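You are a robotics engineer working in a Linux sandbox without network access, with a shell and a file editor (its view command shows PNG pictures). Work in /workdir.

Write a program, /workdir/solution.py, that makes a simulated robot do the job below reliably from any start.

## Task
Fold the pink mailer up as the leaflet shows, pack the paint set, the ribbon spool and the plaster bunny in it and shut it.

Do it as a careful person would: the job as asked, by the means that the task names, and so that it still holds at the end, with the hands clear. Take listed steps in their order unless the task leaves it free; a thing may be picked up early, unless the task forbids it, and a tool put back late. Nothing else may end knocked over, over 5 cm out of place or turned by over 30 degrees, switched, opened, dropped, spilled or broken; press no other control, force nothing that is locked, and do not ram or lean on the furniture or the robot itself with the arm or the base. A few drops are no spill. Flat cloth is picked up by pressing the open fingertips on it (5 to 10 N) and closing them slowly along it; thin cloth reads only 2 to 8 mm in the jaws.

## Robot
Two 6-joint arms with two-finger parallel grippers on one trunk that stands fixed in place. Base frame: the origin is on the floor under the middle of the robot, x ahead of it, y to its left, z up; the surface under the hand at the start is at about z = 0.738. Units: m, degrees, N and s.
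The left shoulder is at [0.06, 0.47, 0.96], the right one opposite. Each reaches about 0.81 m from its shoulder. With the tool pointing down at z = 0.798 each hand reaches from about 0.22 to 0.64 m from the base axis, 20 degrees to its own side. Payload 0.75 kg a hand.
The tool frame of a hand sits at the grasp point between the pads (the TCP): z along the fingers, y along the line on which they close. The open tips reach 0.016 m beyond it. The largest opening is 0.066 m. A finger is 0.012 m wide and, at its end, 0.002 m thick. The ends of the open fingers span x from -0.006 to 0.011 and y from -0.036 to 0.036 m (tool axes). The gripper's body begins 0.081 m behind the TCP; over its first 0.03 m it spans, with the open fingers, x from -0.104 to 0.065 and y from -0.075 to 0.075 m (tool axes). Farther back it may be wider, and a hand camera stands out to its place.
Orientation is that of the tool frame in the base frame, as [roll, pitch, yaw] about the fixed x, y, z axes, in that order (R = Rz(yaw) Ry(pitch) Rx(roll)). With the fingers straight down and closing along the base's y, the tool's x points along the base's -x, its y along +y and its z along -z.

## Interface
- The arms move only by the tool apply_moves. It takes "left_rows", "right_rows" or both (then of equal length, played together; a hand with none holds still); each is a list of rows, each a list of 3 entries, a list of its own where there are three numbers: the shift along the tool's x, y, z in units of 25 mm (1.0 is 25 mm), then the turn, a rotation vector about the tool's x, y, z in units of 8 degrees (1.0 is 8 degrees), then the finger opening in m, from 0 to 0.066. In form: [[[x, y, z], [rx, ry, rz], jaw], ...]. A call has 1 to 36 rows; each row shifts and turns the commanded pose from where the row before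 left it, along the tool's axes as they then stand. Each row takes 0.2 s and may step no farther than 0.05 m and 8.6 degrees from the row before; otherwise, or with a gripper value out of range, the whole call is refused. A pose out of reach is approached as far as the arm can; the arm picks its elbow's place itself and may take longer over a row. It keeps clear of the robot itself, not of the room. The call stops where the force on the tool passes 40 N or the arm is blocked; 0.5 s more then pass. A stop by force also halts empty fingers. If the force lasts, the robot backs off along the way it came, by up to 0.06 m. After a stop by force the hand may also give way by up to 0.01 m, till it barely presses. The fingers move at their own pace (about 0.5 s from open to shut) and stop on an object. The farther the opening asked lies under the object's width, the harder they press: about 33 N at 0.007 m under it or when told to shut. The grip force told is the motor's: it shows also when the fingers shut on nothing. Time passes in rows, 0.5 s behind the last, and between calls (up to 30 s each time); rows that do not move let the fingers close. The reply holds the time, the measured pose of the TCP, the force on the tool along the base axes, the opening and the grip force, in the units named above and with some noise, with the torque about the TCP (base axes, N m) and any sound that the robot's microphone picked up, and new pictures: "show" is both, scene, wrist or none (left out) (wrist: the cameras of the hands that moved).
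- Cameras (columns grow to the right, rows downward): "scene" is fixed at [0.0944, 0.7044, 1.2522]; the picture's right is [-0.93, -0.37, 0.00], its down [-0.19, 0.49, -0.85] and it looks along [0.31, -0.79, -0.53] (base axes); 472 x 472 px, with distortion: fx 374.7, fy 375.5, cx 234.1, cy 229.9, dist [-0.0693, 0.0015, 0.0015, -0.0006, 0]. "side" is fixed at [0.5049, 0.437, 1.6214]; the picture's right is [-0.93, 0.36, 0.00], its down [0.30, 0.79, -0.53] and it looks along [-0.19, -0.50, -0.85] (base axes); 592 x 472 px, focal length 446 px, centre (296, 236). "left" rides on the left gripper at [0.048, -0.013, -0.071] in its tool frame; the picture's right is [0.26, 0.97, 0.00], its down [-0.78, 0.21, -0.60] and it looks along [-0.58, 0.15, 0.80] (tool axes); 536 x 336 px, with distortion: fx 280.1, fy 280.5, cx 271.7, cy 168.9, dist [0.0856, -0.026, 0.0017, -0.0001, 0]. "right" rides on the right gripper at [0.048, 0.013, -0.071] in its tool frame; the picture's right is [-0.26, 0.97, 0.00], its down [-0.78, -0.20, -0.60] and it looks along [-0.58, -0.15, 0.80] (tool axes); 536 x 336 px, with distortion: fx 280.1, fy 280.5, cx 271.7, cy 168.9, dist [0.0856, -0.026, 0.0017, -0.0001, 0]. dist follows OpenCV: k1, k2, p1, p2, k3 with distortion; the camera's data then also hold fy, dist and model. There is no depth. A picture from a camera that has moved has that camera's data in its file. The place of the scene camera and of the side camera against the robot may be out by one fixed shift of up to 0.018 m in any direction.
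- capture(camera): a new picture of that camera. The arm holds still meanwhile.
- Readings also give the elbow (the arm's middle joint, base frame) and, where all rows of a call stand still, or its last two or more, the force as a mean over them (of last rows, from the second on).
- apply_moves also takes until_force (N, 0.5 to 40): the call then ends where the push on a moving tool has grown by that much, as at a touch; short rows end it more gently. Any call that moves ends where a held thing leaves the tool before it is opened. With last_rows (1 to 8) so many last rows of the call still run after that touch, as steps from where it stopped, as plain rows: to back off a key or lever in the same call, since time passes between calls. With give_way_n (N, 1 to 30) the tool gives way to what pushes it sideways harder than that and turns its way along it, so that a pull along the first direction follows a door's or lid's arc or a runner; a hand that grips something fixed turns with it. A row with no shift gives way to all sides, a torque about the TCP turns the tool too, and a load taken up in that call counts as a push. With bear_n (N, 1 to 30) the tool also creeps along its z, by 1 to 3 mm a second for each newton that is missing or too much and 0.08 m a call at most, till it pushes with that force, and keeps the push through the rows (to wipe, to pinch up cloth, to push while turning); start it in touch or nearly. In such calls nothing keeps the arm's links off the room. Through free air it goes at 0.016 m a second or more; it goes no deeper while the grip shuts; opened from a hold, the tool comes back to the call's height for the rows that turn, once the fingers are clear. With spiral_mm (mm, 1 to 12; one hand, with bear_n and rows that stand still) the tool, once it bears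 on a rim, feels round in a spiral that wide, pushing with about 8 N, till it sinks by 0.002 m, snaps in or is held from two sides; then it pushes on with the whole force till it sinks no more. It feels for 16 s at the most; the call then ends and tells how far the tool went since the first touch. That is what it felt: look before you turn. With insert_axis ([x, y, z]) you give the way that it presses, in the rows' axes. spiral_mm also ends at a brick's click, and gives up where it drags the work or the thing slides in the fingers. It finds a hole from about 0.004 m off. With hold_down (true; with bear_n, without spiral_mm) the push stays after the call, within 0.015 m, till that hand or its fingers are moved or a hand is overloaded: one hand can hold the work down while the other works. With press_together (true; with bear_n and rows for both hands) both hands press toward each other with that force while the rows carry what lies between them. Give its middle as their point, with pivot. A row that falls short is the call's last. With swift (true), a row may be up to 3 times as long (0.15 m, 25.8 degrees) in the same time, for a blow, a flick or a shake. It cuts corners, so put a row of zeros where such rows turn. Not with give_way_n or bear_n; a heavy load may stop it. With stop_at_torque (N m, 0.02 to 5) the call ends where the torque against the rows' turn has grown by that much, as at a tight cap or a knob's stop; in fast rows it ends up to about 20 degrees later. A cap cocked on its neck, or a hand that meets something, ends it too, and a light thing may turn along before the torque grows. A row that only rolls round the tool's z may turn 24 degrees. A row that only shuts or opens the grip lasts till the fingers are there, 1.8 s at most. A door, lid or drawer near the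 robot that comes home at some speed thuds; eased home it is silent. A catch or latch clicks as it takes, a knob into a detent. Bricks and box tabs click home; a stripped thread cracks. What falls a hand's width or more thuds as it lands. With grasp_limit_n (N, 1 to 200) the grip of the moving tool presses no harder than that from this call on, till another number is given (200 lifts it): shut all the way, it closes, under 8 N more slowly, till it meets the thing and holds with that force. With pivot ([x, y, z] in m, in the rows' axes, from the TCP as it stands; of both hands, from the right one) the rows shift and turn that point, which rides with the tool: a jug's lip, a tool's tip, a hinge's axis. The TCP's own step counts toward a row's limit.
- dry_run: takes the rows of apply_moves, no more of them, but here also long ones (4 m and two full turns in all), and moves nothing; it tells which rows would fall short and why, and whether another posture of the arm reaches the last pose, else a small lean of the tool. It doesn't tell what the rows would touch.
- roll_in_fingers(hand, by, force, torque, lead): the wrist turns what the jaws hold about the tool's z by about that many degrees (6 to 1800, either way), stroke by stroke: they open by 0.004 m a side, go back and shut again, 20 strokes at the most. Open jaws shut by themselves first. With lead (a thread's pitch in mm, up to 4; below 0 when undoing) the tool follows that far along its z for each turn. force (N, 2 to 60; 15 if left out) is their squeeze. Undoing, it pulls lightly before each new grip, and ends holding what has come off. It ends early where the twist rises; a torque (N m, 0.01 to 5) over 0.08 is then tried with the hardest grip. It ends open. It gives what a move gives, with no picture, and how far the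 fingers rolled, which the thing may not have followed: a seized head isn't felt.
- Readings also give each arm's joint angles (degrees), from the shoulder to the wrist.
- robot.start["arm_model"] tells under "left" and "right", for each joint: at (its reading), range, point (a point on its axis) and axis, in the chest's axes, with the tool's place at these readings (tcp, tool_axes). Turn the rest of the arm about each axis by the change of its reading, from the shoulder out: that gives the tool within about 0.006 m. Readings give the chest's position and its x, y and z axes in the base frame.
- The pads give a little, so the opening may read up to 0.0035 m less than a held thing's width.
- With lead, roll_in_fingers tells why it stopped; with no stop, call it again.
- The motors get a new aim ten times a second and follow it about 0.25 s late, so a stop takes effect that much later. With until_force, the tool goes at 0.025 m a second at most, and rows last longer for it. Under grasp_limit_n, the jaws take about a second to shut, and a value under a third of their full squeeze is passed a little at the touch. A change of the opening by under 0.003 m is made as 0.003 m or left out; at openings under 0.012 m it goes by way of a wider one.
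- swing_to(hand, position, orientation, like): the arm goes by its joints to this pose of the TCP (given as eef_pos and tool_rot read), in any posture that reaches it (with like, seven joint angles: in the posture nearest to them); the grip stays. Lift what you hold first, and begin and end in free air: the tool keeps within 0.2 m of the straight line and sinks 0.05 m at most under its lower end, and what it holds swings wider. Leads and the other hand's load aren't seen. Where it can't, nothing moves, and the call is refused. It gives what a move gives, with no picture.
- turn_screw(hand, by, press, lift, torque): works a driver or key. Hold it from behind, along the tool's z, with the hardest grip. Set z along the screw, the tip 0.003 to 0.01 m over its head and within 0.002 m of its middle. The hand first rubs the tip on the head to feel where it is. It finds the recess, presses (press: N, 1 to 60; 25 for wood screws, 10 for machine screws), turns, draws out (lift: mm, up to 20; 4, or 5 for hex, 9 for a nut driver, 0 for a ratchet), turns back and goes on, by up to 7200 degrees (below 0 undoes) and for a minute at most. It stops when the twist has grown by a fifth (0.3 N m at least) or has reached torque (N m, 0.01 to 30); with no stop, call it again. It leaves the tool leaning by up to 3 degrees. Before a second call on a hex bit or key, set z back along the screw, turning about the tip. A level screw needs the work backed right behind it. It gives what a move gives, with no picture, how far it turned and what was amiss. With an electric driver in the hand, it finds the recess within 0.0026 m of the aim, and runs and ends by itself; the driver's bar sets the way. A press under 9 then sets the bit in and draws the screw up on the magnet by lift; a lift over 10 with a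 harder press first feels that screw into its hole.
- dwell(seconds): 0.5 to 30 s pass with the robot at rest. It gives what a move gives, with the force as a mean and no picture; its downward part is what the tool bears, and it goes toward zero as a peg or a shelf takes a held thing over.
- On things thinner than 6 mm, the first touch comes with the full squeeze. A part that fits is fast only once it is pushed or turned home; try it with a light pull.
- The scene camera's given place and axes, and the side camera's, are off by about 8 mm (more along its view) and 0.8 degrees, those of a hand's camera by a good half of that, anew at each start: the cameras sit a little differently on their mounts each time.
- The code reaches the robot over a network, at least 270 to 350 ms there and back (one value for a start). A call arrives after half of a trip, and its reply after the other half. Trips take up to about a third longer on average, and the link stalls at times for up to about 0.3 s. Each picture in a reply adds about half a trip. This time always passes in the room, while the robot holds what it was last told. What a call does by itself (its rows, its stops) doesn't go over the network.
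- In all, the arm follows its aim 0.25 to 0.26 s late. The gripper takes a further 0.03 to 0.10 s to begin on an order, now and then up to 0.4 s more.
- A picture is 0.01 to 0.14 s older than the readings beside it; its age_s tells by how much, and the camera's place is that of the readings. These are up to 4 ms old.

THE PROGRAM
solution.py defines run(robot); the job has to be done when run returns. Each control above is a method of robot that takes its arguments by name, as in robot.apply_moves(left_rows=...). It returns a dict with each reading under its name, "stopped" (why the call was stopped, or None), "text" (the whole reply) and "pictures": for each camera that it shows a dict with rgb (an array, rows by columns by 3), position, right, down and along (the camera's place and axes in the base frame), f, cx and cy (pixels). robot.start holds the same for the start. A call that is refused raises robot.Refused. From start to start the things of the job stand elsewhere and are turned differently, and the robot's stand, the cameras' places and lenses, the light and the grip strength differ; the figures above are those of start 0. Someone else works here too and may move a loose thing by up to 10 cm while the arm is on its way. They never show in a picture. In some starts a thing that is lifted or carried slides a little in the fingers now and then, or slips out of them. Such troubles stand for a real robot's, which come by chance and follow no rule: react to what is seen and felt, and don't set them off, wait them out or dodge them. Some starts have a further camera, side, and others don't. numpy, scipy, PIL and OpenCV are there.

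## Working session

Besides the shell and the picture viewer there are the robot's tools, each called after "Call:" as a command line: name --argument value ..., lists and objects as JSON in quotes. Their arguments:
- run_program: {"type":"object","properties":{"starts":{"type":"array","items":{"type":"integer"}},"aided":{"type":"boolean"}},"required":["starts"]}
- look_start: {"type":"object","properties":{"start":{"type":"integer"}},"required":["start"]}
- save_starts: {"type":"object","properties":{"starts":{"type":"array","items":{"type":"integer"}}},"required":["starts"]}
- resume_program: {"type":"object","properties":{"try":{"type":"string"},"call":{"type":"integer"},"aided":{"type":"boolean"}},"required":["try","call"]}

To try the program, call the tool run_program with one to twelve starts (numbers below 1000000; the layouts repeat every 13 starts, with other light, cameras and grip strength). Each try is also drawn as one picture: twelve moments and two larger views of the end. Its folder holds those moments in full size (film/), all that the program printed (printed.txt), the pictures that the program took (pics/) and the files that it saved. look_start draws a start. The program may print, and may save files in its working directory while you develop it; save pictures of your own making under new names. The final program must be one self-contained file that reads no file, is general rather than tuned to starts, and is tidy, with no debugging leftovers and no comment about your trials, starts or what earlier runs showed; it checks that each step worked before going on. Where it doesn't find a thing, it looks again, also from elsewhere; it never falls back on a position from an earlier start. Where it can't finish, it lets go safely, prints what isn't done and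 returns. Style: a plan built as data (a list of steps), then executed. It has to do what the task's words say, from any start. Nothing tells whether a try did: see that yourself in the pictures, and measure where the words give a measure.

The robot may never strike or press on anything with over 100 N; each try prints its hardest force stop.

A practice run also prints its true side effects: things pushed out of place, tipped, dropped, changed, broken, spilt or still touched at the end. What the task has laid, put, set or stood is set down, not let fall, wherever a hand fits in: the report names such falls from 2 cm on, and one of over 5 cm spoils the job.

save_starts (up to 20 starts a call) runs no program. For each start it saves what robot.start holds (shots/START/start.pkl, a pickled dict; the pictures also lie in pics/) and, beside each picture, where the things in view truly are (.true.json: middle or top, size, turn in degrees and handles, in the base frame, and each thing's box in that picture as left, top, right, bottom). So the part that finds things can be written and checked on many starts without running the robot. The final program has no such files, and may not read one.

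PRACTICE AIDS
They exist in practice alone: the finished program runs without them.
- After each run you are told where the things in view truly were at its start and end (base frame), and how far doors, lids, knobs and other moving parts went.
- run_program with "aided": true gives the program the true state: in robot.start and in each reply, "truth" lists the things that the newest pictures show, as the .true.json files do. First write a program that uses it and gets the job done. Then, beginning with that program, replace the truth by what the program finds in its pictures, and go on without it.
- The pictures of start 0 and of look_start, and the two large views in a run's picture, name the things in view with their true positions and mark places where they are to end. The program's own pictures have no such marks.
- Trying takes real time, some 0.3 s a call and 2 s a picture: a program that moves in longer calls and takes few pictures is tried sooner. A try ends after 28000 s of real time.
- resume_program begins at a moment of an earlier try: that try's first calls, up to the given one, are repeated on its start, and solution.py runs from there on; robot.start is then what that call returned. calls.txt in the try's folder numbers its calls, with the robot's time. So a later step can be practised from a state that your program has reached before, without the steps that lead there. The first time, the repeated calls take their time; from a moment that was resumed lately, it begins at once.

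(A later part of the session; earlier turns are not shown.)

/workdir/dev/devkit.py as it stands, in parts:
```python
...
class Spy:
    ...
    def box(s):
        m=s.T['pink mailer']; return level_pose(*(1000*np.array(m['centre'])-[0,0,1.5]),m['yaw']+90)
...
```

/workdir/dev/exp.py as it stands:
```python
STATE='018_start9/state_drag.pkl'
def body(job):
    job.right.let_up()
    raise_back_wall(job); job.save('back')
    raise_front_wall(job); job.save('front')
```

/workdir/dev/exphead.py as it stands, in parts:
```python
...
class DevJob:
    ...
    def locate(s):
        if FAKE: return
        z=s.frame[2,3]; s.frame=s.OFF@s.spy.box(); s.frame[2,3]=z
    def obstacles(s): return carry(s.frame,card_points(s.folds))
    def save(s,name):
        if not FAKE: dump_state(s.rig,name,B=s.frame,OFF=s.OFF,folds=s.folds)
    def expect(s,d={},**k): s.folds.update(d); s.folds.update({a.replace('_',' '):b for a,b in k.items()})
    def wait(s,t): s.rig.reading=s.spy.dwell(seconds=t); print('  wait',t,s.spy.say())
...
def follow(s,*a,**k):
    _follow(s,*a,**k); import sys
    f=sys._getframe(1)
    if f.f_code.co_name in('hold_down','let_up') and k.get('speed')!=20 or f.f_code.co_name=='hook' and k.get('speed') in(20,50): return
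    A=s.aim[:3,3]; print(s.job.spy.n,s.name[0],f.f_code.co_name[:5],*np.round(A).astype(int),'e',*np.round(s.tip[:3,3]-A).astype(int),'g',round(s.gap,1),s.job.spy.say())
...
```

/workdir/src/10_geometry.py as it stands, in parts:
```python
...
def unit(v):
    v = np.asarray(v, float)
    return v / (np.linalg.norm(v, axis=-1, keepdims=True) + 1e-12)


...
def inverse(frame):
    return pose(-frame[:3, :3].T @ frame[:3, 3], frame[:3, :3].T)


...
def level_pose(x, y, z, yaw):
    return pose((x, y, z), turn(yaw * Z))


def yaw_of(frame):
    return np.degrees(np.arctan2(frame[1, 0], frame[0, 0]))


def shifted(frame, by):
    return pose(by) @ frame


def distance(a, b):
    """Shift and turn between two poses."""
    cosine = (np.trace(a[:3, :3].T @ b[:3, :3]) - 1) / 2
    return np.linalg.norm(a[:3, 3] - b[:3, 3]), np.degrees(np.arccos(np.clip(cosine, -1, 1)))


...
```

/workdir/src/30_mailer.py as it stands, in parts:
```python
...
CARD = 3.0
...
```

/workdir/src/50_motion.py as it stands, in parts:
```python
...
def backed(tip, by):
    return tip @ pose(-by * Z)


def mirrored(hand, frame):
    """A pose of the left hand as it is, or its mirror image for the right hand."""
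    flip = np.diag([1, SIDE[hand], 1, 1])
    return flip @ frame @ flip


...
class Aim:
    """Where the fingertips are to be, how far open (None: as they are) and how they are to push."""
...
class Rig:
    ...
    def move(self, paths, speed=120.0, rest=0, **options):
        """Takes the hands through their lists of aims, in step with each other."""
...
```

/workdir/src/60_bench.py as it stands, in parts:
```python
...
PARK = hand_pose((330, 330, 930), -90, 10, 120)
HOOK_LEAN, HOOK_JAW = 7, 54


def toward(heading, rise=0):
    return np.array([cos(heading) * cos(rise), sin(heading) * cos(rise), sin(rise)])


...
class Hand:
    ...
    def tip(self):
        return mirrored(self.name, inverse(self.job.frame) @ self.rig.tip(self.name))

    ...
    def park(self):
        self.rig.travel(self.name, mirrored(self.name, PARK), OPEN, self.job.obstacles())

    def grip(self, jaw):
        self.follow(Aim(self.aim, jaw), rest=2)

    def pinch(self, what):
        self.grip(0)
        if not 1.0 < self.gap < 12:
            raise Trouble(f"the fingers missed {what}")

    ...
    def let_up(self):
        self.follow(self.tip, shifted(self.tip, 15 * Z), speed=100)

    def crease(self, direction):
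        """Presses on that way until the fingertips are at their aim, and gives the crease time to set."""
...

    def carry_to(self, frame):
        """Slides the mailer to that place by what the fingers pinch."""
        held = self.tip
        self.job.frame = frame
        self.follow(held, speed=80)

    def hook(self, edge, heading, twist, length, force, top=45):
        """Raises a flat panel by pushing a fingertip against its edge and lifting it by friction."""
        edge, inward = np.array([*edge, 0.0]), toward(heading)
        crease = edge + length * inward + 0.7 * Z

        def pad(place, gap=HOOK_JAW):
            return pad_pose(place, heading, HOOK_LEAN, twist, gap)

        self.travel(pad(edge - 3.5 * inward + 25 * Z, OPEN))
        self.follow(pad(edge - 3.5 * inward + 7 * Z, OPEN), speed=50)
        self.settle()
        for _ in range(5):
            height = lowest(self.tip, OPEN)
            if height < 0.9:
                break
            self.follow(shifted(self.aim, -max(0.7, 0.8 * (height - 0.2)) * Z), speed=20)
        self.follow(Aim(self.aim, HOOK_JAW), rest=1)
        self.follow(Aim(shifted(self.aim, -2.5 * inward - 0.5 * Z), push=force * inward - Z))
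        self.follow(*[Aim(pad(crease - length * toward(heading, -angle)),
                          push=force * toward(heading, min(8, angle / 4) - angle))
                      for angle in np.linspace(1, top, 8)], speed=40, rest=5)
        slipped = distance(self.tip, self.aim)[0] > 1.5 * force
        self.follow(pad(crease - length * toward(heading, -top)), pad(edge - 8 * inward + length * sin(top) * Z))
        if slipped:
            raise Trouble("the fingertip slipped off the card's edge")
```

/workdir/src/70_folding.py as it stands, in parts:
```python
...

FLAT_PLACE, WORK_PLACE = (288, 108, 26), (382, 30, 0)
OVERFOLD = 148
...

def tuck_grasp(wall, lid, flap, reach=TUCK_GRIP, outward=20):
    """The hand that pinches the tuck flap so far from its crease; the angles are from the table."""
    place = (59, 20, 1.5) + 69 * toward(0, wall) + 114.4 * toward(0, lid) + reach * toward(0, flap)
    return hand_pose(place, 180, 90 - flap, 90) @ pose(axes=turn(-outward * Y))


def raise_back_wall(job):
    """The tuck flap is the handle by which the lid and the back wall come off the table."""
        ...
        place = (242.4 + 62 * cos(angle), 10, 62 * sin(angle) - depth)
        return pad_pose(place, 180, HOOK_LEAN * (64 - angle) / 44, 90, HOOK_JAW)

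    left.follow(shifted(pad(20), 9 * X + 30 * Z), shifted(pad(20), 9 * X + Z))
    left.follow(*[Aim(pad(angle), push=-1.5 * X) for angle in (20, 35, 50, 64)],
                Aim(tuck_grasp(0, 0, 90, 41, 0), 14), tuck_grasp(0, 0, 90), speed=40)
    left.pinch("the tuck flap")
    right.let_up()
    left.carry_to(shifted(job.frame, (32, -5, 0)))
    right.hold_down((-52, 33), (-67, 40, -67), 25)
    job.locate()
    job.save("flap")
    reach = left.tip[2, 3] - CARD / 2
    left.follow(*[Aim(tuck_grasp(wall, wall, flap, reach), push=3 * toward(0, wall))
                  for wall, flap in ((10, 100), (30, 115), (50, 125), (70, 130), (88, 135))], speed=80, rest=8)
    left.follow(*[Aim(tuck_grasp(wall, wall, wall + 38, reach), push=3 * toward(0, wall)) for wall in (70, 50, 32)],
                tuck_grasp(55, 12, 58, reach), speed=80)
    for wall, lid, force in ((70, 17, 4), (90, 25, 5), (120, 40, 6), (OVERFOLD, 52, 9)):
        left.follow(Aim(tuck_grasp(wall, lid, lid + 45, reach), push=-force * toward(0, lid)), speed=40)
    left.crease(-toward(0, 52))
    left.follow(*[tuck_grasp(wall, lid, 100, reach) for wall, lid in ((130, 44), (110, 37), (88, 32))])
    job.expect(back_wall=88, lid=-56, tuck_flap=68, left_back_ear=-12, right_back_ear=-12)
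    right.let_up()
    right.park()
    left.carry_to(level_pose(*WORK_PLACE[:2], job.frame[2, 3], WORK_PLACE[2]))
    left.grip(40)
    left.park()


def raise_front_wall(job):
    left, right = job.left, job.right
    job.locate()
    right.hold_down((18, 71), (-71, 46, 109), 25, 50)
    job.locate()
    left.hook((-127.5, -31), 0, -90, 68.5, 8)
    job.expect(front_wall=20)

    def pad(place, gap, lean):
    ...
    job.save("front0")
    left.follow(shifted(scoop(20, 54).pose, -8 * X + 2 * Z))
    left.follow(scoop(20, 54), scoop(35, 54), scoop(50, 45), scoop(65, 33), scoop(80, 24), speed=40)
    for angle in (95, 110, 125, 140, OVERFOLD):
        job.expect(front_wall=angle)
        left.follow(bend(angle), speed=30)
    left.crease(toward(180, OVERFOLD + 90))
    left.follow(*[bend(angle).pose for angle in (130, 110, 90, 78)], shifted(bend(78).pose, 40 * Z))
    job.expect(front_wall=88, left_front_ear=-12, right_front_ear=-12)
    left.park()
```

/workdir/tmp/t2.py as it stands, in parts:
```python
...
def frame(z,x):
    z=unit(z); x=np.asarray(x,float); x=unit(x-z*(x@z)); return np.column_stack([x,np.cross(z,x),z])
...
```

Call:
resume_program --try "018_start9" --call 52 --aided true

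```text
start 9: the program ran to its end; ended at 299 s after 72 calls; force stops 0; side effects: kit box is still touched; picture: runs/026_start9/film.png
truly, at the start (base frame, m): pink mailer middle [0.335, -0.019, 0.742], turned -77.0 degrees; paint set middle [0.558, -0.388, 0.757], turned -171.0 degrees; pink mailer inside top [0.339, -0.018, 0.744], turned -77.0 degrees; ribbon spool middle [0.55, -0.318, 0.756], turned -174.0 degrees; plaster bunny middle [0.566, -0.468, 0.776], turned -84.0 degrees; pink mailer back wall middle [0.426, 0.001, 0.742], turned to -0.0 degrees (shut 90.0, open 0.0); pink mailer left outer wall middle [0.307, 0.106, 0.742], turned to -0.0 degrees (shut 90.0, open 0.0); pink mailer left back ear middle [0.4, 0.114, 0.742], turned to 0.0 degrees (shut 90.0, open 0.0); pink mailer front wall middle [0.244, -0.04, 0.742], turned to 0.0 degrees (shut 90.0, open 0.0); pink mailer left wall top middle [0.299, 0.143, 0.742], turned to 0.0 degrees (shut 90.0, open 0.0); pink mailer left front ear middle [0.22, 0.074, 0.742], turned to -0.0 degrees (shut 90.0, open 0.0); pink mailer right outer wall middle [0.363, -0.144, 0.742], turned to -0.0 degrees (shut 90.0, open 0.0); pink mailer right back ear middle [0.45, -0.113, 0.742], turned to 0.0 degrees (shut 90.0, open 0.0); pink mailer lid middle [0.516, 0.021, 0.742], turned to -0.0 degrees (shut 90.0, open 0.0); pink mailer left inner wall middle [0.291, 0.179, 0.742], turned to 0.0 degrees (shut 90.0, open 0.0); pink mailer right front ear middle [0.27, -0.153, 0.742], turned to -0.0 degrees (shut 90.0, open 0.0)
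truly, at the end (base frame, m): pink mailer middle [0.385, 0.041, 0.742], turned -92.0 degrees; paint set middle [0.558, -0.388, 0.757], turned -171.0 degrees; pink mailer inside top [0.389, 0.041, 0.744], turned -92.0 degrees; ribbon spool middle [0.55, -0.318, 0.756], turned -174.0 degrees; plaster bunny middle [0.566, -0.468, 0.776], turned -84.0 degrees; pink mailer back wall middle [0.474, 0.038, 0.759], turned to 27.8 degrees (shut 90.0, open 0.0); pink mailer front wall middle [0.326, 0.042, 0.777], turned to 91.0 degrees (shut 90.0, open 0.0); pink mailer right outer wall middle [0.381, -0.087, 0.743], turned to 0.0 degrees (shut 90.0, open 0.0); pink mailer right back ear middle [0.47, -0.078, 0.758], turned to 0.1 degrees (shut 90.0, open 0.0); pink mailer lid middle [0.511, 0.037, 0.832], turned to 55.5 degrees (shut 90.0, open 0.0); pink mailer right front ear middle [0.311, -0.07, 0.776], turned to -27.6 degrees (shut 90.0, open 0.0); pink mailer right wall top middle [0.38, -0.125, 0.743], turned to -0.0 degrees (shut 90.0, open 0.0); pink mailer left back ear middle [0.476, 0.155, 0.758], turned to 0.0 degrees (shut 90.0, open 0.0); pink mailer right lid wing middle [0.508, -0.07, 0.832], turned to 0.1 degrees (shut 90.0, open 0.0); pink mailer left outer wall middle [0.388, 0.169, 0.743], turned to 0.0 degrees (shut 90.0, open 0.0); pink mailer left front ear middle [0.319, 0.157, 0.776], turned to -24.2 degrees (shut 90.0, open 0.0)
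truly, parts that move: pink mailer back wall turns from 90 (shut) to 0 (open) degrees: -0 at the start, -0 to 81.8 on the way, 27.8 at the end; pink mailer left outer wall turns from 90 (shut) to 0 (open) degrees: -0 at the start, -0 to 0.1 on the way, 0 at the end; pink mailer left back ear turns from 90 (shut) to 0 (open) degrees: 0 at the start, 0 to 0 on the way, 0 at the end; pink mailer front wall turns from 90 (shut) to 0 (open) degrees: 0 at the start, 0 to 152.9 on the way, 91 at the end; pink mailer left wall top turns from 90 (shut) to 0 (open) degrees: 0 at the start, 0 to 0 on the way, 0 at the end; pink mailer left front ear turns from 90 (shut) to 0 (open) degrees: -0 at the start, -45.7 to -0 on the way, -24.2 at the end; pink mailer right outer wall turns from 90 (shut) to 0 (open) degrees: -0 at the start, -0 to 0.6 on the way, 0 at the end; pink mailer right back ear turns from 90 (shut) to 0 (open) degrees: 0 at the start, 0 to 0.1 on the way, 0.1 at the end
```

```bash
cd /workdir && ./out 200 | tail -n +11
```

```text
76 r hold_ -52 33 6 e 0 0 0 g 65.9 @313,104,23
== state flap at call 76
77 l raise 45 20 205 e -2 -4 3 g 1.9 @312,105,24 t1 BW82 FW1 L8 TF43
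78 l raise 225 20 106 e 10 2 3 g 1.9 t0 BW28 FW0 L-2 TF34
79 l raise 205 20 125 e 11 2 11 g 2.2 BW38 TF31
80 l raise 172 20 145 e 15 1 20 g 2.6 BW48
81 l raise 115 20 163 e -10 -2 12 g 2.2 BW26 L72 TF-10
82 l raise 67 20 156 e -26 -4 -1 g 2.6 BW30 L98 TF-30
83 l creas 67 20 156 e -26 -4 -1 g 2.6 
84 l creas 67 20 156 e -26 -4 -1 g 2.6 TF-31
85 l creas 67 20 156 e -26 -4 -1 g 2.6 
86 l creas 67 20 156 e -26 -4 -1 g 2.6 
87 l raise 154 20 159 e -4 -1 2 g 1.9 BW17 L58 TF24
91 l carry 152 21 161 e -2 0 -2 g 1.9 @381,39,1 t9 BW23 L61 ROW1
92 l grip 152 21 161 e -2 0 -2 g 40.0 t0 BW28 L56 ROW0 TF5
== state back at call 93
96 r hold_ 18 71 7 e 5 1 1 g 49.9 @381,39,0
103 l hook -98 -31 4 e -3 -1 0 g 54.1 
104 l hook -101 -31 3 e 1 -1 0 g 56.0 @381,40,0
105 l hook -81 -31 52 e -2 4 -4 g 55.7 @384,41,-1 FW41
106 l hook -109 -31 52 e 0 -1 1 g 54.1 FW17
111 r hold_ 35 18 4 e 1 0 0 g 65.0 @385,41,-1
== state front0 at call 111
112 l raise -105 48 14 e -1 3 0 g 54.1 
113 l raise -59 48 54 e 6 15 -8 g 25.3 FW87
114 l raise -47 48 61 e 13 11 1 g 20.8 FW109
115 l raise -33 48 58 e 12 13 -2 g 20.8 FW123
116 l raise -20 48 52 e 12 18 -5 g 20.8 @385,41,-2 FW138 LFE-4 RFE-4
117 l raise -9 48 43 e 7 13 -2 g 21.4 FW146 LFE-22 RFE-22
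118 l raise -5 48 37 e 6 11 -2 g 21.4 FW153 LFE-45 RFE-48
119 l creas -5 48 37 e 7 11 -2 g 21.4 LFE-46 RFE-51
120 l creas -5 48 37 e 7 11 -2 g 21.1 
121 l creas -5 48 37 e 7 11 -2 g 21.1 
122 l creas -5 48 37 e 7 11 -2 g 21.1 
123 l raise -63 48 99 e 1 -1 5 g 20.2 FW91 LFE-24 RFE-28
== state front at call 124
```

```bash
cd /workdir && python3 - <<'E'
p='src/70_folding.py'; s=open(p).read()
a=s.index('    left.follow(*[Aim(tuck_grasp(wall, wall, flap'); b=s.index('    job.expect(back_wall=88')
s=s[:a]+'''    left.follow(*[Aim(tuck_grasp(wall, wall, flap, reach), push=3 * toward(0, wall))
                  for wall, flap in ((10, 90), (30, 85), (50, 80), (70, 70), (95, 60))], speed=80, rest=8)
    for wall, lid, flap, force in ((75, 70, 25, 0), (62, 42, 0, 2), (60, 15, 0, 4), (75, 17, 17, 5), (90, 25, 35, 5), (120, 40, 55, 6), (OVERFOLD, 52, 70, 9)):
        left.follow(Aim(tuck_grasp(wall, lid, flap, reach), push=-force * toward(0, lid)), speed=40)
    left.crease(-toward(0, 52))
    left.follow(*[tuck_grasp(wall, lid, 70, reach) for wall, lid in ((130, 44), (110, 37), (88, 32))])
'''+s[b:]
s=s.replace("outward=20","outward=45").replace("(59, 20, 1.5)","(59, 10 + outward / 2, 1.5)").replace("tuck_flap=68","tuck_flap=30")
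open(p,'w').write(s)
E
sed -i '$d' dev/exp.py; ./mk
```

```text
calls 38 
k()
    ~~~~~~~~~^^
  File "/workdir/solution.py", line 834, in park
    self.rig.travel(self.name, mirrored(self.name, PARK), OPEN, self.job.obstacles())
    ~~~~~~~~~~~~~~~^^^^^^^^^^^^^^^^^^^^^^^^^^^^^^^^^^^^^^^^^^^^^^^^^^^^^^^^^^^^^^^^^^
  File "/workdir/solution.py", line 742, in travel
    raise Trouble(f"the {hand} hand finds no clear way")
solution.Trouble: the left hand finds no clear wayVET left.follow(Aim(tuck_grasp(wall, lid, flap, reac | l:J2=1@6 /7
VET left.carry_to(level_pose(*WORK_PLACE[:2], job.fr | l:q3=21@10 l:TF.f=-10@10 /11
VET left.grip(40) | l:q3=21@0 /1
```

Call:
resume_program --try "018_start9" --call 52 --aided true

```text
start 9: the program ran to its end; ended at 173 s after 26 calls; force stops 0; side effects: kit box is still touched; kit box front is still touched; kit box flap is still touched; picture: runs/027_start9/film.png
truly, at the start (base frame, m): pink mailer middle [0.335, -0.019, 0.742], turned -77.0 degrees; paint set middle [0.558, -0.388, 0.757], turned -171.0 degrees; pink mailer inside top [0.339, -0.018, 0.744], turned -77.0 degrees; ribbon spool middle [0.55, -0.318, 0.756], turned -174.0 degrees; plaster bunny middle [0.566, -0.468, 0.776], turned -84.0 degrees; pink mailer back wall middle [0.426, 0.001, 0.742], turned to -0.0 degrees (shut 90.0, open 0.0); pink mailer left outer wall middle [0.307, 0.106, 0.742], turned to -0.0 degrees (shut 90.0, open 0.0); pink mailer left back ear middle [0.4, 0.114, 0.742], turned to 0.0 degrees (shut 90.0, open 0.0); pink mailer front wall middle [0.244, -0.04, 0.742], turned to 0.0 degrees (shut 90.0, open 0.0); pink mailer left wall top middle [0.299, 0.143, 0.742], turned to 0.0 degrees (shut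 90.0, open 0.0); pink mailer left front ear middle [0.22, 0.074, 0.742], turned to -0.0 degrees (shut 90.0, open 0.0); pink mailer right outer wall middle [0.363, -0.144, 0.742], turned to -0.0 degrees (shut 90.0, open 0.0); pink mailer right back ear middle [0.45, -0.113, 0.742], turned to 0.0 degrees (shut 90.0, open 0.0); pink mailer lid middle [0.516, 0.021, 0.742], turned to -0.0 degrees (shut 90.0, open 0.0); pink mailer left inner wall middle [0.291, 0.179, 0.742], turned to 0.0 degrees (shut 90.0, open 0.0); pink mailer right front ear middle [0.27, -0.153, 0.742], turned to -0.0 degrees (shut 90.0, open 0.0)
truly, at the end (base frame, m): pink mailer middle [0.313, 0.103, 0.742], turned -67.0 degrees; paint set middle [0.558, -0.388, 0.757], turned -171.0 degrees; pink mailer inside top [0.316, 0.104, 0.744], turned -67.0 degrees; ribbon spool middle [0.55, -0.318, 0.756], turned -174.0 degrees; plaster bunny middle [0.566, -0.468, 0.776], turned -84.0 degrees; pink mailer tuck flap middle [0.507, 0.186, 0.88], turned to -47.7 degrees (shut 90.0, open 0.0); pink mailer front wall middle [0.227, 0.066, 0.742], turned to -0.0 degrees (shut 90.0, open 0.0); pink mailer right front ear middle [0.274, -0.041, 0.743], turned to 0.0 degrees (shut 90.0, open 0.0); pink mailer lid middle [0.443, 0.159, 0.838], turned to -2.0 degrees (shut 90.0, open 0.0); pink mailer right outer wall middle [0.363, -0.015, 0.743], turned to 0.1 degrees (shut 90.0, open 0.0); pink mailer left lid wing middle [0.401, 0.258, 0.838], turned to 0.0 degrees (shut 90.0, open 0.0); pink mailer right wall top middle [0.378, -0.05, 0.743], turned to -0.0 degrees (shut 90.0, open 0.0); pink mailer back wall middle [0.388, 0.135, 0.769], turned to 49.7 degrees (shut 90.0, open 0.0); pink mailer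 right back ear middle [0.433, 0.027, 0.768], turned to 0.1 degrees (shut 90.0, open 0.0); pink mailer right inner wall middle [0.393, -0.084, 0.743], turned to 0.0 degrees (shut 90.0, open 0.0); pink mailer left front ear middle [0.182, 0.173, 0.743], turned to 0.0 degrees (shut 90.0, open 0.0)
truly, parts that move: pink mailer back wall turns from 90 (shut) to 0 (open) degrees: -0 at the start, -0 to 89.2 on the way, 49.7 at the end; pink mailer left outer wall turns from 90 (shut) to 0 (open) degrees: -0 at the start, -0 to -0 on the way, -0 at the end; pink mailer left back ear turns from 90 (shut) to 0 (open) degrees: 0 at the start, 0 to 0 on the way, 0 at the end; pink mailer front wall turns from 90 (shut) to 0 (open) degrees: 0 at the start, 0 to 0.5 on the way, -0 at the end; pink mailer left wall top turns from 90 (shut) to 0 (open) degrees: 0 at the start, 0 to 0 on the way, 0 at the end; pink mailer left front ear turns from 90 (shut) to 0 (open) degrees: -0 at the start, -0 to -0 on the way, 0 at the end; pink mailer right outer wall turns from 90 (shut) to 0 (open) degrees: -0 at the start, -0 to 0.1 on the way, 0.1 at the end; pink mailer right back ear turns from 90 (shut) to 0 (open) degrees: 0 at the start, 0 to 0.1 on the way, 0.1 at the end
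```

```bash
cd /workdir && ./out 200 | tail -n +7
```

```text
67 l raise 283 10 7 e 0 0 -1 g 54.1 
68 l raise 242 33 23 e 6 2 2 g 14.7 TF73
69 l grip 242 32 23 e 1 0 3 g 2.6 @282,103,24 TF84
71 l carry 243 32 26 e -1 0 1 g 2.2 @312,102,23 TF87
75 r hold_ -52 33 6 e 0 1 0 g 65.9 @313,102,23
== state flap at call 75
76 l raise 56 33 206 e 4 -1 2 g 2.2 @313,103,23 BW89 L5 TF-33
77 l raise 139 33 186 e 4 1 -2 g 2.2 BW69 L1 TF-44
78 l raise 201 32 139 e 3 2 -1 g 1.9 BW50 L-2 TF-48
*a,**k); import sys
    ~~~~~~~^^^^^^^^^^
  File "solution.py", line 825, in follow
    self.rig.move(paths, speed, rest, **options)
    ~~~~~~~~~~~~~^^^^^^^^^^^^^^^^^^^^^^^^^^^^^^^
  File "solution.py", line 705, in move
    self.vet(ways)
    ~~~~~~~~^^^^^^
  File "solution.py", line 690, in vet
    raise Trouble("an arm cannot follow its path")
<run_path>.Trouble: an arm cannot follow its path
```

```bash
cd /workdir && grep -v '^$' runs/024_start9/printed.txt | cut -c1-170; echo; grep -v '^$' runs/022_start9/printed.txt | cut -c1-170 | tail -22; cat dev/exp_back2.py; python3 - <<'E'
import pickle
L=pickle.load(open('runs/027_start9/log.pkl','rb'))
for e in L[-4:]:
    print(e['n'],[(t['name'][12:],t.get('now'),t.get('centre')) for t in e['rep']['truth'] if t['name'][12:] in('lid','back wall','tuck flap')], e['rep']['left_contact_force'])
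E
```

```text
87 l body 47 30 158 e -7 -5 4 g 2.2 @272,107,24 BW95 L-1 TF1
[ -0.8   2.1 -20.7]
88 l body 30 30 152 e 1 -4 9 g 2.6 @271,108,24 BW100 L-4 TF0
[  0.2   0.  -21.4]
89 l body 10 30 139 e -6 -4 4 g 1.9 BW134 L-44 TF-1
[  1.6   0.8 -11.8]
90 l body -2 30 121 e -1 -4 16 g 2.2 BW141 LBE-5 L-49 RBE-5
[  1.1  -4.2 -26.4]
  wait 6 BW149 LBE-29 L-58 RBE-29
[  1.3  -0.9 -15.6]
92 l body 59 30 159 e -3 -1 0 g 1.9 @291,121,24 BW110 LBE-12 L-21 RBE-12
93 l grip 59 30 159 e -3 -2 0 g 59.8 BW103 L-22
  wait 3 
95 l grip 59 30 159 e -3 -2 0 g 1.9 @289,119,25 BW108 L-19 TF0
96 l body 136 30 115 e 0 -1 -2 g 1.9 @246,103,24 t3 BW71 L-37
  wait 6 @247,103,24 t2 BW70
98 l body 89 30 154 e -2 -2 4 g 1.9 @269,110,25 t0 BW89 L-20
99 l grip 89 30 154 e -2 -1 4 g 65.9 @270,111,25 BW84 L-26
  wait 3 

70 l [ 80   0 220] [ 1.5 -5.3  0.2] 2 [-0.5  2.4  2.5] box [278, 103, 742] 27 t0 BW=83 L=6 TF=-27
  wait 3 box [277, 103, 742] 27 t0 BW=84 L=6 TF=-27
72 l [171   0 195] [-1.6 -1.4 -2.4] 2 [-0.9  2.2  3.1] box [277, 103, 742] 27 t0 BW=57 L=3
73 l [171   0 195] [-1.  -1.4 -2.7] 30 [ 0 -1  1] box [277, 103, 742] 27 t0 BW=54 L=3
74 l [137   0 136] [ 1.  -1.6 -0.2] 30 [13 -7 -1] box [277, 103, 742] 27 t0 BW=52 L=2
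75 l [136   0 136] [ 0.7 -1.8 -0.3] 2 [11 -6  0] box [277, 103, 742] 27 t0 BW=57 L=3
76 l [ 73   0 156] [ 0.4 -4.2  2.1] 2 [ 10 -12  -2] box [277, 103, 742] 27 t0 BW=80 L=5
82 r [ -10 -155    5] [ 0.3 -0.5  0. ] 66 [ 2  3 20] box [273, 104, 743] 26 t0 BW=78 L=6
== state lid at call 82
83 l [ 40   0 156] [-4.1 -6.1  3.7] 2 [-1.1  2.7 -6.6] box [272, 104, 743] 26 t1 BW=97 RLW=-2 ROW=-2 RWT=2
84 l [  2   0 145] [ 3.4 -7.6  6.7] 2 [-1.1  2.2 -9.7] box [272, 104, 743] 26 t0 BW=109 RLW=-34
85 l [-23   0 130] [ 1.2 -8.1  8.9] 3 [  0.5   3.2 -10. ] box [272, 104, 743] 26 t0 BW=122 L=-5 RLW=-53
86 l [-44   0 111] [-3.5 -8.4  9.8] 3 [  2.9   3.6 -11.4] box [272, 104, 743] 26 t0 BW=136 L=-9 RBE=-1 RLW=-28 TF=-4
  wait 5 box [272, 104, 743] 26 t0 BW=136 L=-9 RBE=-2 RLW=-28 TF=-4
89 l [  2   0 145] [ 0.1 -5.9  5.5] 2 [-0.3  3.3 -3.2] box [272, 105, 743] 26 t0 BW=113 L=-4 RBE=-1 RLW=18 ROW=-1 TF=-5
90 l [ 49   0 157] [-4.3 -4.9  3.4] 2 [ 0.6  1.9 -2.1] box [272, 105, 743] 26 t1 BW=96 L=-2 RBE=-1 RLW=59 ROW=-2 RWT=1 TF=-5
91 l [ 59   0 157] [-1.9 -0.7  1.7] 50 [-6  5  1] box [272, 105, 743] 26 t1 BW=95 L=-2 RBE=-1 RLW=59 ROW=-2 RWT=1 TF=-11
92 l [ 59   0 270] [-1.   0.6 -0.6] 50 [ 0 -1 -4] box [272, 105, 743] 26 t1 BW=95 L=-1 RBE=-1 RLW=59 ROW=-2 RWT=1 TF=-5
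  wait 5 box [272, 105, 743] 26 t1 BW=95 L=-1 RBE=-1 RLW=59 ROW=-2 RWT=1 TF=-5
== state back at call 93
STATE='021_start9/state_flap.pkl'
def body():
    P=lambda u,w,l=0,g=0: pad((u,0,w),180,l,90,g)
    def Q(a,b,r): return P(59+183*cos(a)+r*cos(b),1.5+183*sin(a)+r*sin(b),90-b)
    both('left',[(Q(a,b,41),2.5*np.array([cos(a),0,sin(a)])) for a,b in ((10,90),(30,85),(50,75),(70,65),(90,60))],speed=80); wait(3)
    both('left',[Q(75,60,41),Q(60,60,41)],speed=80)
    path('left',[Q(60,60,41)],jaw=30,rest=1); path('left',[Q(60,60,-28)],speed=60); path('left',[Q(60,60,-28)],jaw=0,rest=2)
    path('left',[Q(75,75,-28),Q(85,85,-28)],speed=60)
    release('right'); hold('right',(-10,-155),(60,25,-120),20)
    save('lid')
    for a in (100,120,135,150):
        b=90+(a-90)/2
        both('left',[(P(59+69*cos(a)+86*cos(b),2+86*sin(b)+69*sin(a),90-b),2.5*np.array([-sin(a),0,cos(a)])-4*np.array([cos(a),0,sin(a)]))],speed=60)
    wait(5); rig.look('scene')
    for a in (120,95):
        b=90+(a-90)/2; both('left',[P(59+69*cos(a)+86*cos(b),2+86*sin(b)+69*sin(a),90-b)],speed=60)
    path('left',[P(59,157)],jaw=50,rest=1); path('left',[P(59,270)]); wait(5); save('back')
75 [('tuck flap', 87.3, [0.537, 0.198, 0.774]), ('lid', 0.1, [0.483, 0.175, 0.743]), ('back wall', -0.0, [0.399, 0.138, 0.742])] [-7.1, 1.5, 4.6]
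76 [('tuck flap', -32.8, [0.372, 0.128, 0.954]), ('lid', 5.1, [0.363, 0.124, 0.87]), ('back wall', 89.2, [0.367, 0.126, 0.778])] [10.0, -2.7, -8.1]
77 [('tuck flap', -44.0, [0.45, 0.162, 0.929]), ('lid', 0.9, [0.407, 0.143, 0.861]), ('back wall', 69.4, [0.378, 0.131, 0.775])] [-8.5, 0.8, 1.5]
78 [('tuck flap', -47.7, [0.507, 0.186, 0.88]), ('lid', -2.0, [0.443, 0.159, 0.838]), ('back wall', 49.8, [0.388, 0.135, 0.769])] [-7.0, 2.8, 6.3]
```

```bash
cd /workdir
cat > dev/exp.py <<'E'
STATE='027_start9/state_flap.pkl'
def body(job):
    left,right=job.left,job.right
    reach = left.tip[2, 3] - CARD / 2
    left.follow(*[Aim(tuck_grasp(0, lid, 90, reach), push=-3 * toward(0, lid)) for lid in (10,30,50,70,90)], speed=80, rest=4)
    left.follow(*[Aim(tuck_grasp(wall, 90, flap, reach), push=3 * toward(0, 90))
                  for wall, flap in ((10, 90), (30, 85), (50, 80), (70, 70), (90, 60))], speed=80, rest=8)
    for wall, lid, flap, force in ((75, 70, 30, -3), (50, 45, 15, -3), (35,30,15,0), (60, 15, 15, 4), (75, 17, 20, 5), (90, 25, 35, 5), (120, 40, 55, 6), (OVERFOLD, 52, 70, 9)):
        left.follow(Aim(tuck_grasp(wall, lid, flap, reach), push=-force * toward(0, lid)), speed=40)
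    left.crease(-toward(0, 52))
    left.follow(*[tuck_grasp(wall, lid, 70, reach) for wall, lid in ((130, 44), (110, 37), (88, 32))])
    left.grip(60); job.wait(2)
E
./mk
```

```text
calls 17 ok
```

Call:
resume_program --try "027_start9" --call 75 --aided true

```text
start 9: the program ran to its end; ended at 204 s after 17 calls; force stops 0; side effects: kit box is still touched; kit box front is still touched; picture: runs/028_start9/film.png
truly, at the start (base frame, m): pink mailer middle [0.335, -0.019, 0.742], turned -77.0 degrees; paint set middle [0.558, -0.388, 0.757], turned -171.0 degrees; pink mailer inside top [0.339, -0.018, 0.744], turned -77.0 degrees; ribbon spool middle [0.55, -0.318, 0.756], turned -174.0 degrees; plaster bunny middle [0.566, -0.468, 0.776], turned -84.0 degrees; pink mailer back wall middle [0.426, 0.001, 0.742], turned to -0.0 degrees (shut 90.0, open 0.0); pink mailer left outer wall middle [0.307, 0.106, 0.742], turned to -0.0 degrees (shut 90.0, open 0.0); pink mailer left back ear middle [0.4, 0.114, 0.742], turned to 0.0 degrees (shut 90.0, open 0.0); pink mailer front wall middle [0.244, -0.04, 0.742], turned to 0.0 degrees (shut 90.0, open 0.0); pink mailer left wall top middle [0.299, 0.143, 0.742], turned to 0.0 degrees (shut 90.0, open 0.0); pink mailer left front ear middle [0.22, 0.074, 0.742], turned to -0.0 degrees (shut 90.0, open 0.0); pink mailer right outer wall middle [0.363, -0.144, 0.742], turned to -0.0 degrees (shut 90.0, open 0.0); pink mailer right back ear middle [0.45, -0.113, 0.742], turned to 0.0 degrees (shut 90.0, open 0.0); pink mailer lid middle [0.516, 0.021, 0.742], turned to -0.0 degrees (shut 90.0, open 0.0); pink mailer left inner wall middle [0.291, 0.179, 0.742], turned to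 0.0 degrees (shut 90.0, open 0.0); pink mailer right front ear middle [0.27, -0.153, 0.742], turned to -0.0 degrees (shut 90.0, open 0.0)
truly, at the end (base frame, m): pink mailer middle [0.314, 0.103, 0.742], turned -67.0 degrees; paint set middle [0.558, -0.388, 0.757], turned -171.0 degrees; pink mailer inside top [0.318, 0.104, 0.744], turned -67.0 degrees; ribbon spool middle [0.55, -0.318, 0.756], turned -174.0 degrees; plaster bunny middle [0.566, -0.468, 0.776], turned -84.0 degrees; pink mailer tuck flap middle [0.476, 0.17, 0.897], turned to -9.1 degrees (shut 90.0, open 0.0); pink mailer front wall middle [0.228, 0.067, 0.742], turned to -0.0 degrees (shut 90.0, open 0.0); pink mailer right front ear middle [0.274, -0.04, 0.743], turned to 0.0 degrees (shut 90.0, open 0.0); pink mailer right outer wall middle [0.363, -0.015, 0.743], turned to 0.1 degrees (shut 90.0, open 0.0); pink mailer lid middle [0.447, 0.158, 0.815], turned to 57.0 degrees (shut 90.0, open 0.0); pink mailer left lid wing middle [0.405, 0.257, 0.815], turned to 0.0 degrees (shut 90.0, open 0.0); pink mailer right wall top middle [0.378, -0.05, 0.743], turned to -0.0 degrees (shut 90.0, open 0.0); pink mailer back wall middle [0.4, 0.138, 0.752], turned to 15.1 degrees (shut 90.0, open 0.0); pink mailer right back ear middle [0.443, 0.03, 0.751], turned to 0.1 degrees (shut 90.0, open 0.0); pink mailer right inner wall middle [0.392, -0.085, 0.743], turned to 0.0 degrees (shut 90.0, open 0.0); pink mailer left front ear middle [0.185, 0.175, 0.743], turned to 0.0 degrees (shut 90.0, open 0.0)
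truly, parts that move: pink mailer back wall turns from 90 (shut) to 0 (open) degrees: -0 at the start, -0 to 68.8 on the way, 15.1 at the end; pink mailer left outer wall turns from 90 (shut) to 0 (open) degrees: -0 at the start, -0 to -0 on the way, -0 at the end; pink mailer left back ear turns from 90 (shut) to 0 (open) degrees: 0 at the start, 0 to 0 on the way, 0 at the end; pink mailer front wall turns from 90 (shut) to 0 (open) degrees: 0 at the start, 0 to 1.1 on the way, -0 at the end; pink mailer left wall top turns from 90 (shut) to 0 (open) degrees: 0 at the start, 0 to 0 on the way, 0 at the end; pink mailer left front ear turns from 90 (shut) to 0 (open) degrees: -0 at the start, -0 to -0 on the way, 0 at the end; pink mailer right outer wall turns from 90 (shut) to 0 (open) degrees: -0 at the start, -0 to 0.1 on the way, 0.1 at the end; pink mailer right back ear turns from 90 (shut) to 0 (open) degrees: 0 at the start, 0 to 0.1 on the way, 0.1 at the end
```

```bash
cd /workdir && ./out 200
```

```text
/workdir/runs/028_start9/
76 l body 128 32 141 e 5 0 5 g 1.9 @313,102,23 BW4 L82 TF5
77 l body 72 32 207 e 3 1 -3 g 2.2 @312,103,24 t1 BW69 FW1 L29 TF-37
78 l body 138 32 188 e 4 2 -3 g 2.2 BW55 L22 TF-46
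79 l body 208 32 142 e 2 2 -6 g 2.2 @313,103,23 t0 BW35 FW0 L16 TF-35
80 l body 239 33 105 e 0 1 -4 g 1.9 BW20 TF-22
81 l body 228 32 97 e 0 1 0 g 1.9 BW3 L46 TF-34
82 l body 210 32 110 e -4 0 0 g 1.9 @314,103,23 BW0 L61 TF-42
83 l body 183 33 133 e -8 -1 0 g 1.9 BW5 L72 TF-41
84 l body 127 32 155 e -12 -1 -1 g 2.2 BW17 L85 TF-46
85 l body 79 33 152 e -20 -1 -4 g 2.2 BW27 L101 TF-56
86 l creas 79 33 152 e -21 -1 -4 g 2.2 
87 l creas 79 33 152 e -21 -1 -4 g 2.2 
88 l creas 79 33 152 e -21 -1 -4 g 2.2 
89 l creas 79 33 152 e -21 -1 -4 g 2.2 
90 l body 167 32 155 e -1 -1 -1 g 1.9 BW15 L59 TF-5
91 l grip 167 32 155 e -1 -1 -1 g 59.8 L57 TF-9
  wait 2 
```

```bash
cd /workdir && python3 - <<'E'
p='src/70_folding.py'; s=open(p).read()
a=s.index('    for wall, lid, flap, force in ((75'); b=s.index('def raise_front_wall')
s=s[:a]+'''    left.follow(tuck_grasp(75, 75, 60, reach), tuck_grasp(58, 58, 58, reach), speed=80)

    def lid_grasp(wall, lid):
        return shifted(tuck_grasp(wall, lid, lid, -22), 8 * Y)

    left.grip(30)
    left.follow(lid_grasp(57, 57))
    left.pinch("the lid")
    job.save("lid")
    for wall, lid, force in ((70, 52, 4), (90, 50, 5), (120, 50, 6), (OVERFOLD, 52, 9)):
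        left.follow(Aim(lid_grasp(wall, lid), push=force * toward(0, wall + 90)), speed=40)
    left.crease(toward(0, OVERFOLD + 90))
    left.follow(*[lid_grasp(wall, lid) for wall, lid in ((130, 44), (110, 37), (88, 32))])
    job.expect(back_wall=88, lid=-56, left_back_ear=-20, right_back_ear=-20)
    left.grip(50)
    left.follow(shifted(backed(left.aim, 60), 70 * Y))
    left.park()


'''+s[b:]
open(p,'w').write(s)
E
cat > dev/exp.py <<'E'
STATE='018_start9/state_drag.pkl'
def body(job):
    job.right.let_up()
    raise_back_wall(job); job.save('back')
E
./mk
```

```text
calls 37 ok
```

Call:
resume_program --try "018_start9" --call 52 --aided true

```text
start 9: the program ran to its end; ended at 205 s after 40 calls; force stops 0; side effects: kit box is still touched; kit box front is still touched; picture: runs/029_start9/film.png
truly, at the start (base frame, m): pink mailer middle [0.335, -0.019, 0.742], turned -77.0 degrees; paint set middle [0.558, -0.388, 0.757], turned -171.0 degrees; pink mailer inside top [0.339, -0.018, 0.744], turned -77.0 degrees; ribbon spool middle [0.55, -0.318, 0.756], turned -174.0 degrees; plaster bunny middle [0.566, -0.468, 0.776], turned -84.0 degrees; pink mailer back wall middle [0.426, 0.001, 0.742], turned to -0.0 degrees (shut 90.0, open 0.0); pink mailer left outer wall middle [0.307, 0.106, 0.742], turned to -0.0 degrees (shut 90.0, open 0.0); pink mailer left back ear middle [0.4, 0.114, 0.742], turned to 0.0 degrees (shut 90.0, open 0.0); pink mailer front wall middle [0.244, -0.04, 0.742], turned to 0.0 degrees (shut 90.0, open 0.0); pink mailer left wall top middle [0.299, 0.143, 0.742], turned to 0.0 degrees (shut 90.0, open 0.0); pink mailer left front ear middle [0.22, 0.074, 0.742], turned to -0.0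 degrees (shut 90.0, open 0.0); pink mailer right outer wall middle [0.363, -0.144, 0.742], turned to -0.0 degrees (shut 90.0, open 0.0); pink mailer right back ear middle [0.45, -0.113, 0.742], turned to 0.0 degrees (shut 90.0, open 0.0); pink mailer lid middle [0.516, 0.021, 0.742], turned to -0.0 degrees (shut 90.0, open 0.0); pink mailer left inner wall middle [0.291, 0.179, 0.742], turned to 0.0 degrees (shut 90.0, open 0.0); pink mailer right front ear middle [0.27, -0.153, 0.742], turned to -0.0 degrees (shut 90.0, open 0.0)
truly, at the end (base frame, m): pink mailer middle [0.312, 0.103, 0.742], turned -67.0 degrees; paint set middle [0.558, -0.388, 0.757], turned -171.0 degrees; pink mailer inside top [0.316, 0.105, 0.744], turned -67.0 degrees; ribbon spool middle [0.55, -0.318, 0.756], turned -174.0 degrees; plaster bunny middle [0.566, -0.468, 0.776], turned -84.0 degrees; pink mailer front wall middle [0.227, 0.066, 0.742], turned to -0.0 degrees (shut 90.0, open 0.0); pink mailer right front ear middle [0.273, -0.04, 0.743], turned to 0.0 degrees (shut 90.0, open 0.0); pink mailer right outer wall middle [0.363, -0.014, 0.742], turned to 0.0 degrees (shut 90.0, open 0.0); pink mailer right wall top middle [0.378, -0.049, 0.743], turned to -0.0 degrees (shut 90.0, open 0.0); pink mailer back wall middle [0.373, 0.129, 0.777], turned to 78.7 degrees (shut 90.0, open 0.0); pink mailer right back ear middle [0.426, 0.027, 0.773], turned to -19.1 degrees (shut 90.0, open 0.0); pink mailer left lid wing middle [0.385, 0.252, 0.833], turned to 0.2 degrees (shut 90.0, open 0.0); pink mailer right inner wall middle [0.392, -0.083, 0.743], turned to 0.0 degrees (shut 90.0, open 0.0); pink mailer left front ear middle [0.182, 0.174, 0.743], turned to 0.0 degrees (shut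 90.0, open 0.0); pink mailer left outer wall middle [0.262, 0.221, 0.742], turned to -0.0 degrees (shut 90.0, open 0.0); pink mailer left back ear middle [0.335, 0.238, 0.773], turned to -19.1 degrees (shut 90.0, open 0.0)
truly, parts that move: pink mailer back wall turns from 90 (shut) to 0 (open) degrees: -0 at the start, -0 to 149.9 on the way, 78.7 at the end; pink mailer left outer wall turns from 90 (shut) to 0 (open) degrees: -0 at the start, -0 to -0 on the way, -0 at the end; pink mailer left back ear turns from 90 (shut) to 0 (open) degrees: 0 at the start, -39.7 to 0 on the way, -19.1 at the end; pink mailer front wall turns from 90 (shut) to 0 (open) degrees: 0 at the start, 0 to 0.7 on the way, -0 at the end; pink mailer left wall top turns from 90 (shut) to 0 (open) degrees: 0 at the start, 0 to 0 on the way, 0 at the end; pink mailer left front ear turns from 90 (shut) to 0 (open) degrees: -0 at the start, -0 to -0 on the way, 0 at the end; pink mailer right outer wall turns from 90 (shut) to 0 (open) degrees: -0 at the start, -0 to 0.2 on the way, 0 at the end; pink mailer right back ear turns from 90 (shut) to 0 (open) degrees: 0 at the start, -39.7 to 0.1 on the way, -19.1 at the end
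```

```bash
cd /workdir && ./out 200 | tail -n +11
```

```text
75 r hold_ -52 33 6 e 0 -1 -1 g 65.9 
== state flap at call 75
76 l raise 56 32 206 e 4 -1 2 g 2.2 @312,103,23 t1 BW89 FW1 L5 TF-33
77 l raise 169 33 178 e 2 2 -2 g 1.9 t0 BW55 FW0 L3 TF0
78 l grip 169 33 178 e 2 2 -2 g 30.1 BW52 L2
79 l raise 147 40 137 e 0 0 1 g 30.1 BW51
80 l grip 147 40 137 e 0 0 0 g 1.9 BW56
== state lid at call 80
81 l raise 139 40 139 e -1 0 2 g 2.6 BW64 L-8
82 l raise 118 40 141 e -2 0 8 g 3.5 BW82 L-24 TF-3
83 l raise 84 40 132 e -8 -1 4 g 2.6 BW121 L-67
84 l raise 57 41 111 e 2 -1 6 g 1.9 BW143 LBE-16 L-90 RBE-16
85 l creas 57 41 111 e -3 -2 3 g 2.2 BW147 LBE-28 L-94 RBE-28
86 l creas 57 41 111 e -4 -1 1 g 2.2 BW149 LBE-34 L-95 RBE-34
87 l creas 57 41 111 e -5 -2 1 g 2.2 LBE-36 RBE-36
88 l creas 57 41 111 e -5 -2 1 g 2.2 BW150 LBE-40 L-96 RBE-40
89 l raise 140 41 119 e 0 0 -1 g 1.9 BW87 LBE-19 L-56 RBE-19
90 l grip 140 41 119 e 0 0 -1 g 49.6 BW79
91 l raise 176 153 142 e 4 0 0 g 49.6 
== state back at call 92
```

```bash
cd /workdir && ls runs/029_start9/film; python3 -c "
from PIL import Image
i=Image.open('runs/029_start9/film.png'); print(i.size)"
```

```text
00_108s.png
01_113s.png
02_121s.png
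03_128s.png
04_135s.png
05_143s.png
06_156s.png
07_167s.png
08_177s.png
09_187s.png
10_197s.png
11_205s.png
(1280, 1000)
```

View /workdir/runs/029_start9/film.png

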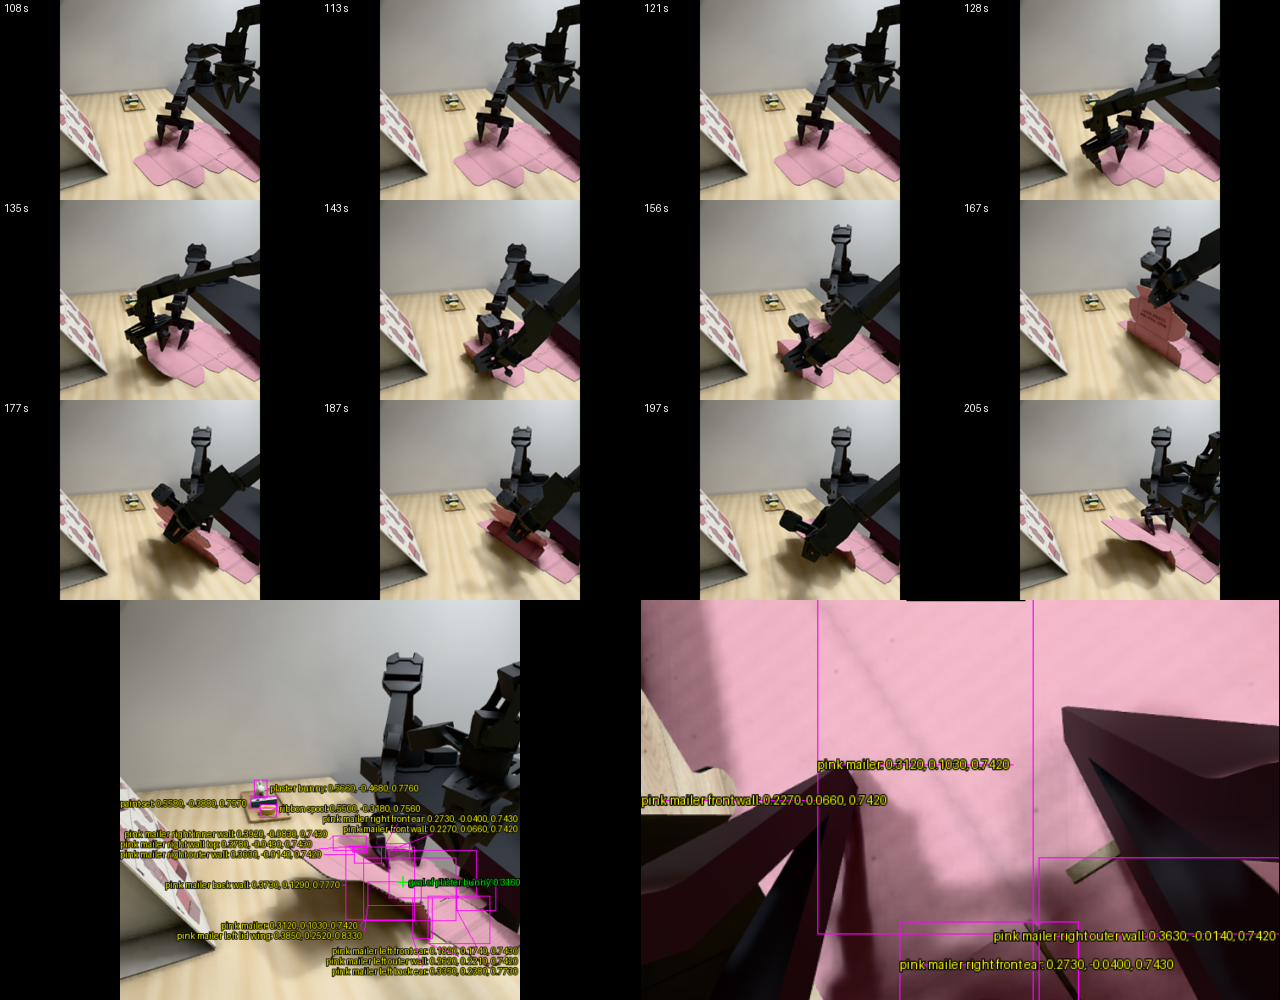

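```bash
cd /workdir && python3 - <<'E'
p='src/60_bench.py'; s=open(p).read()
a=s.index('    def carry_to'); b=s.index('    def hook')
s=s[:a]+'''    def slide_to(self, place):
        """Slides the mailer to that place by what the fingers pinch or press on."""
        job, goal = self.job, level_pose(*place[:2], self.job.frame[2, 3], place[2])
        held, down = self.tip, -self.rig.arms[self.name].push[2]
        aim = shifted(held, (self.aim - held)[2, 3] * Z)
        for _ in range(3):
            shift, spin = distance(job.frame, goal)
            if shift < 6 and spin < 2.5:
                return
            way = unit(((goal - job.frame) @ mirrored(self.name, held))[:3, 3])
            push = min(down, 15) * (TABLE_FRICTION * way - Z)
            start, end = (frame @ mirrored(self.name, aim) for frame in (job.frame, goal))
            self.rig.move({self.name: [Aim(start, push=push), Aim(end, push=push), Aim(end, push=-down * Z)]}, 80)
            reached = self.rig.tip(self.name) @ inverse(mirrored(self.name, held))
            job.frame = level_pose(*reached[:2, 3], goal[2, 3], yaw_of(reached))

'''+s[b:]
s=s.replace("HOOK_LEAN, HOOK_JAW = 7, 54\n","HOOK_LEAN, HOOK_JAW = 7, 54\nTABLE_FRICTION = 0.3\n")
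open(p,'w').write(s)
p='src/70_folding.py'; s=open(p).read()
s=s.replace("left.carry_to(shifted(job.frame, (32, -5, 0)))","left.slide_to(BACK_WALL_PLACE)").replace("FLAT_PLACE, WORK_PLACE = (288, 108, 26), (382, 30, 0)","FLAT_PLACE, BACK_WALL_PLACE, WORK_PLACE = (288, 108, 26), (318, 102, 24), (382, 30, 0)")
s=s.replace("job.expect(back_wall=88, lid=-56","job.expect(back_wall=80, lid=-56")
s=s.replace('''    left.park()


def raise_front''','''    left.park()
    right.slide_to(WORK_PLACE)
    right.let_up()


def raise_front''').replace("left_front_ear=-12, right_front_ear=-12","left_front_ear=-25, right_front_ear=-25").replace("front_wall=88","front_wall=90")
open(p,'w').write(s)
p='dev/exphead.py'; s=open(p).read()
s=s.replace("z=s.frame[2,3]; s.frame=s.OFF@s.spy.box(); s.frame[2,3]=z","old=s.frame; s.frame=s.OFF@s.spy.box(); s.frame[2,3]=old[2,3]; d=distance(old,s.frame)\n        if d[0]>2 or d[1]>1.5: print('  locate off',np.array(d))")
open(p,'w').write(s)
E
cat >> dev/exp.py <<'E'
    raise_front_wall(job); job.save('front')
E
./mk
```

```text
calls 70 okVET left.grip(50) | l:L.f=2@0 l:TF.f=-5@0 l:LLW.f=3@0 /1
VET left.follow(shifted(backed(left.aim, 60), 70 * Y | l:L.f=2@3 l:TF.f=-3@0 l:LLW.f=3@3 /11
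VET right.let_up() | r:J5=1@4 /5
VET left.hook((-127.5, -31), 0, -90, 68.5, 8) | hands=8@0 /2
VET left.hook((-127.5, -31), 0, -90, 68.5, 8) | hands=9@2 /8
VET left.follow(shifted(scoop(20, 54).pose, -8 * X + | l:FW.f=2@2 l:table=1@2 /3
VET left.follow(scoop(20, 54), scoop(35, 54), scoop( | l:table=-1@1 l:FW.f=-5@3 l:LFE.f=3@2 /11
VET left.follow(bend(angle), speed=30) | l:FW.f=1@0 l:LFE.f=1@0 /3
VET left.follow(bend(angle), speed=30) | l:FW.f=-3@0 hands=8@2 l:LFE.f=3@2 /3
VET left.follow(bend(angle), speed=30) | hands=8@0 l:FW.f=-2@0 /3
VET left.follow(bend(angle), speed=30) | l:FW.f=-0@1 /3
VET left.follow(*[bend(angle).pose for angle in (130 | l:FW.f=0@0 hands=8@3 /12
```

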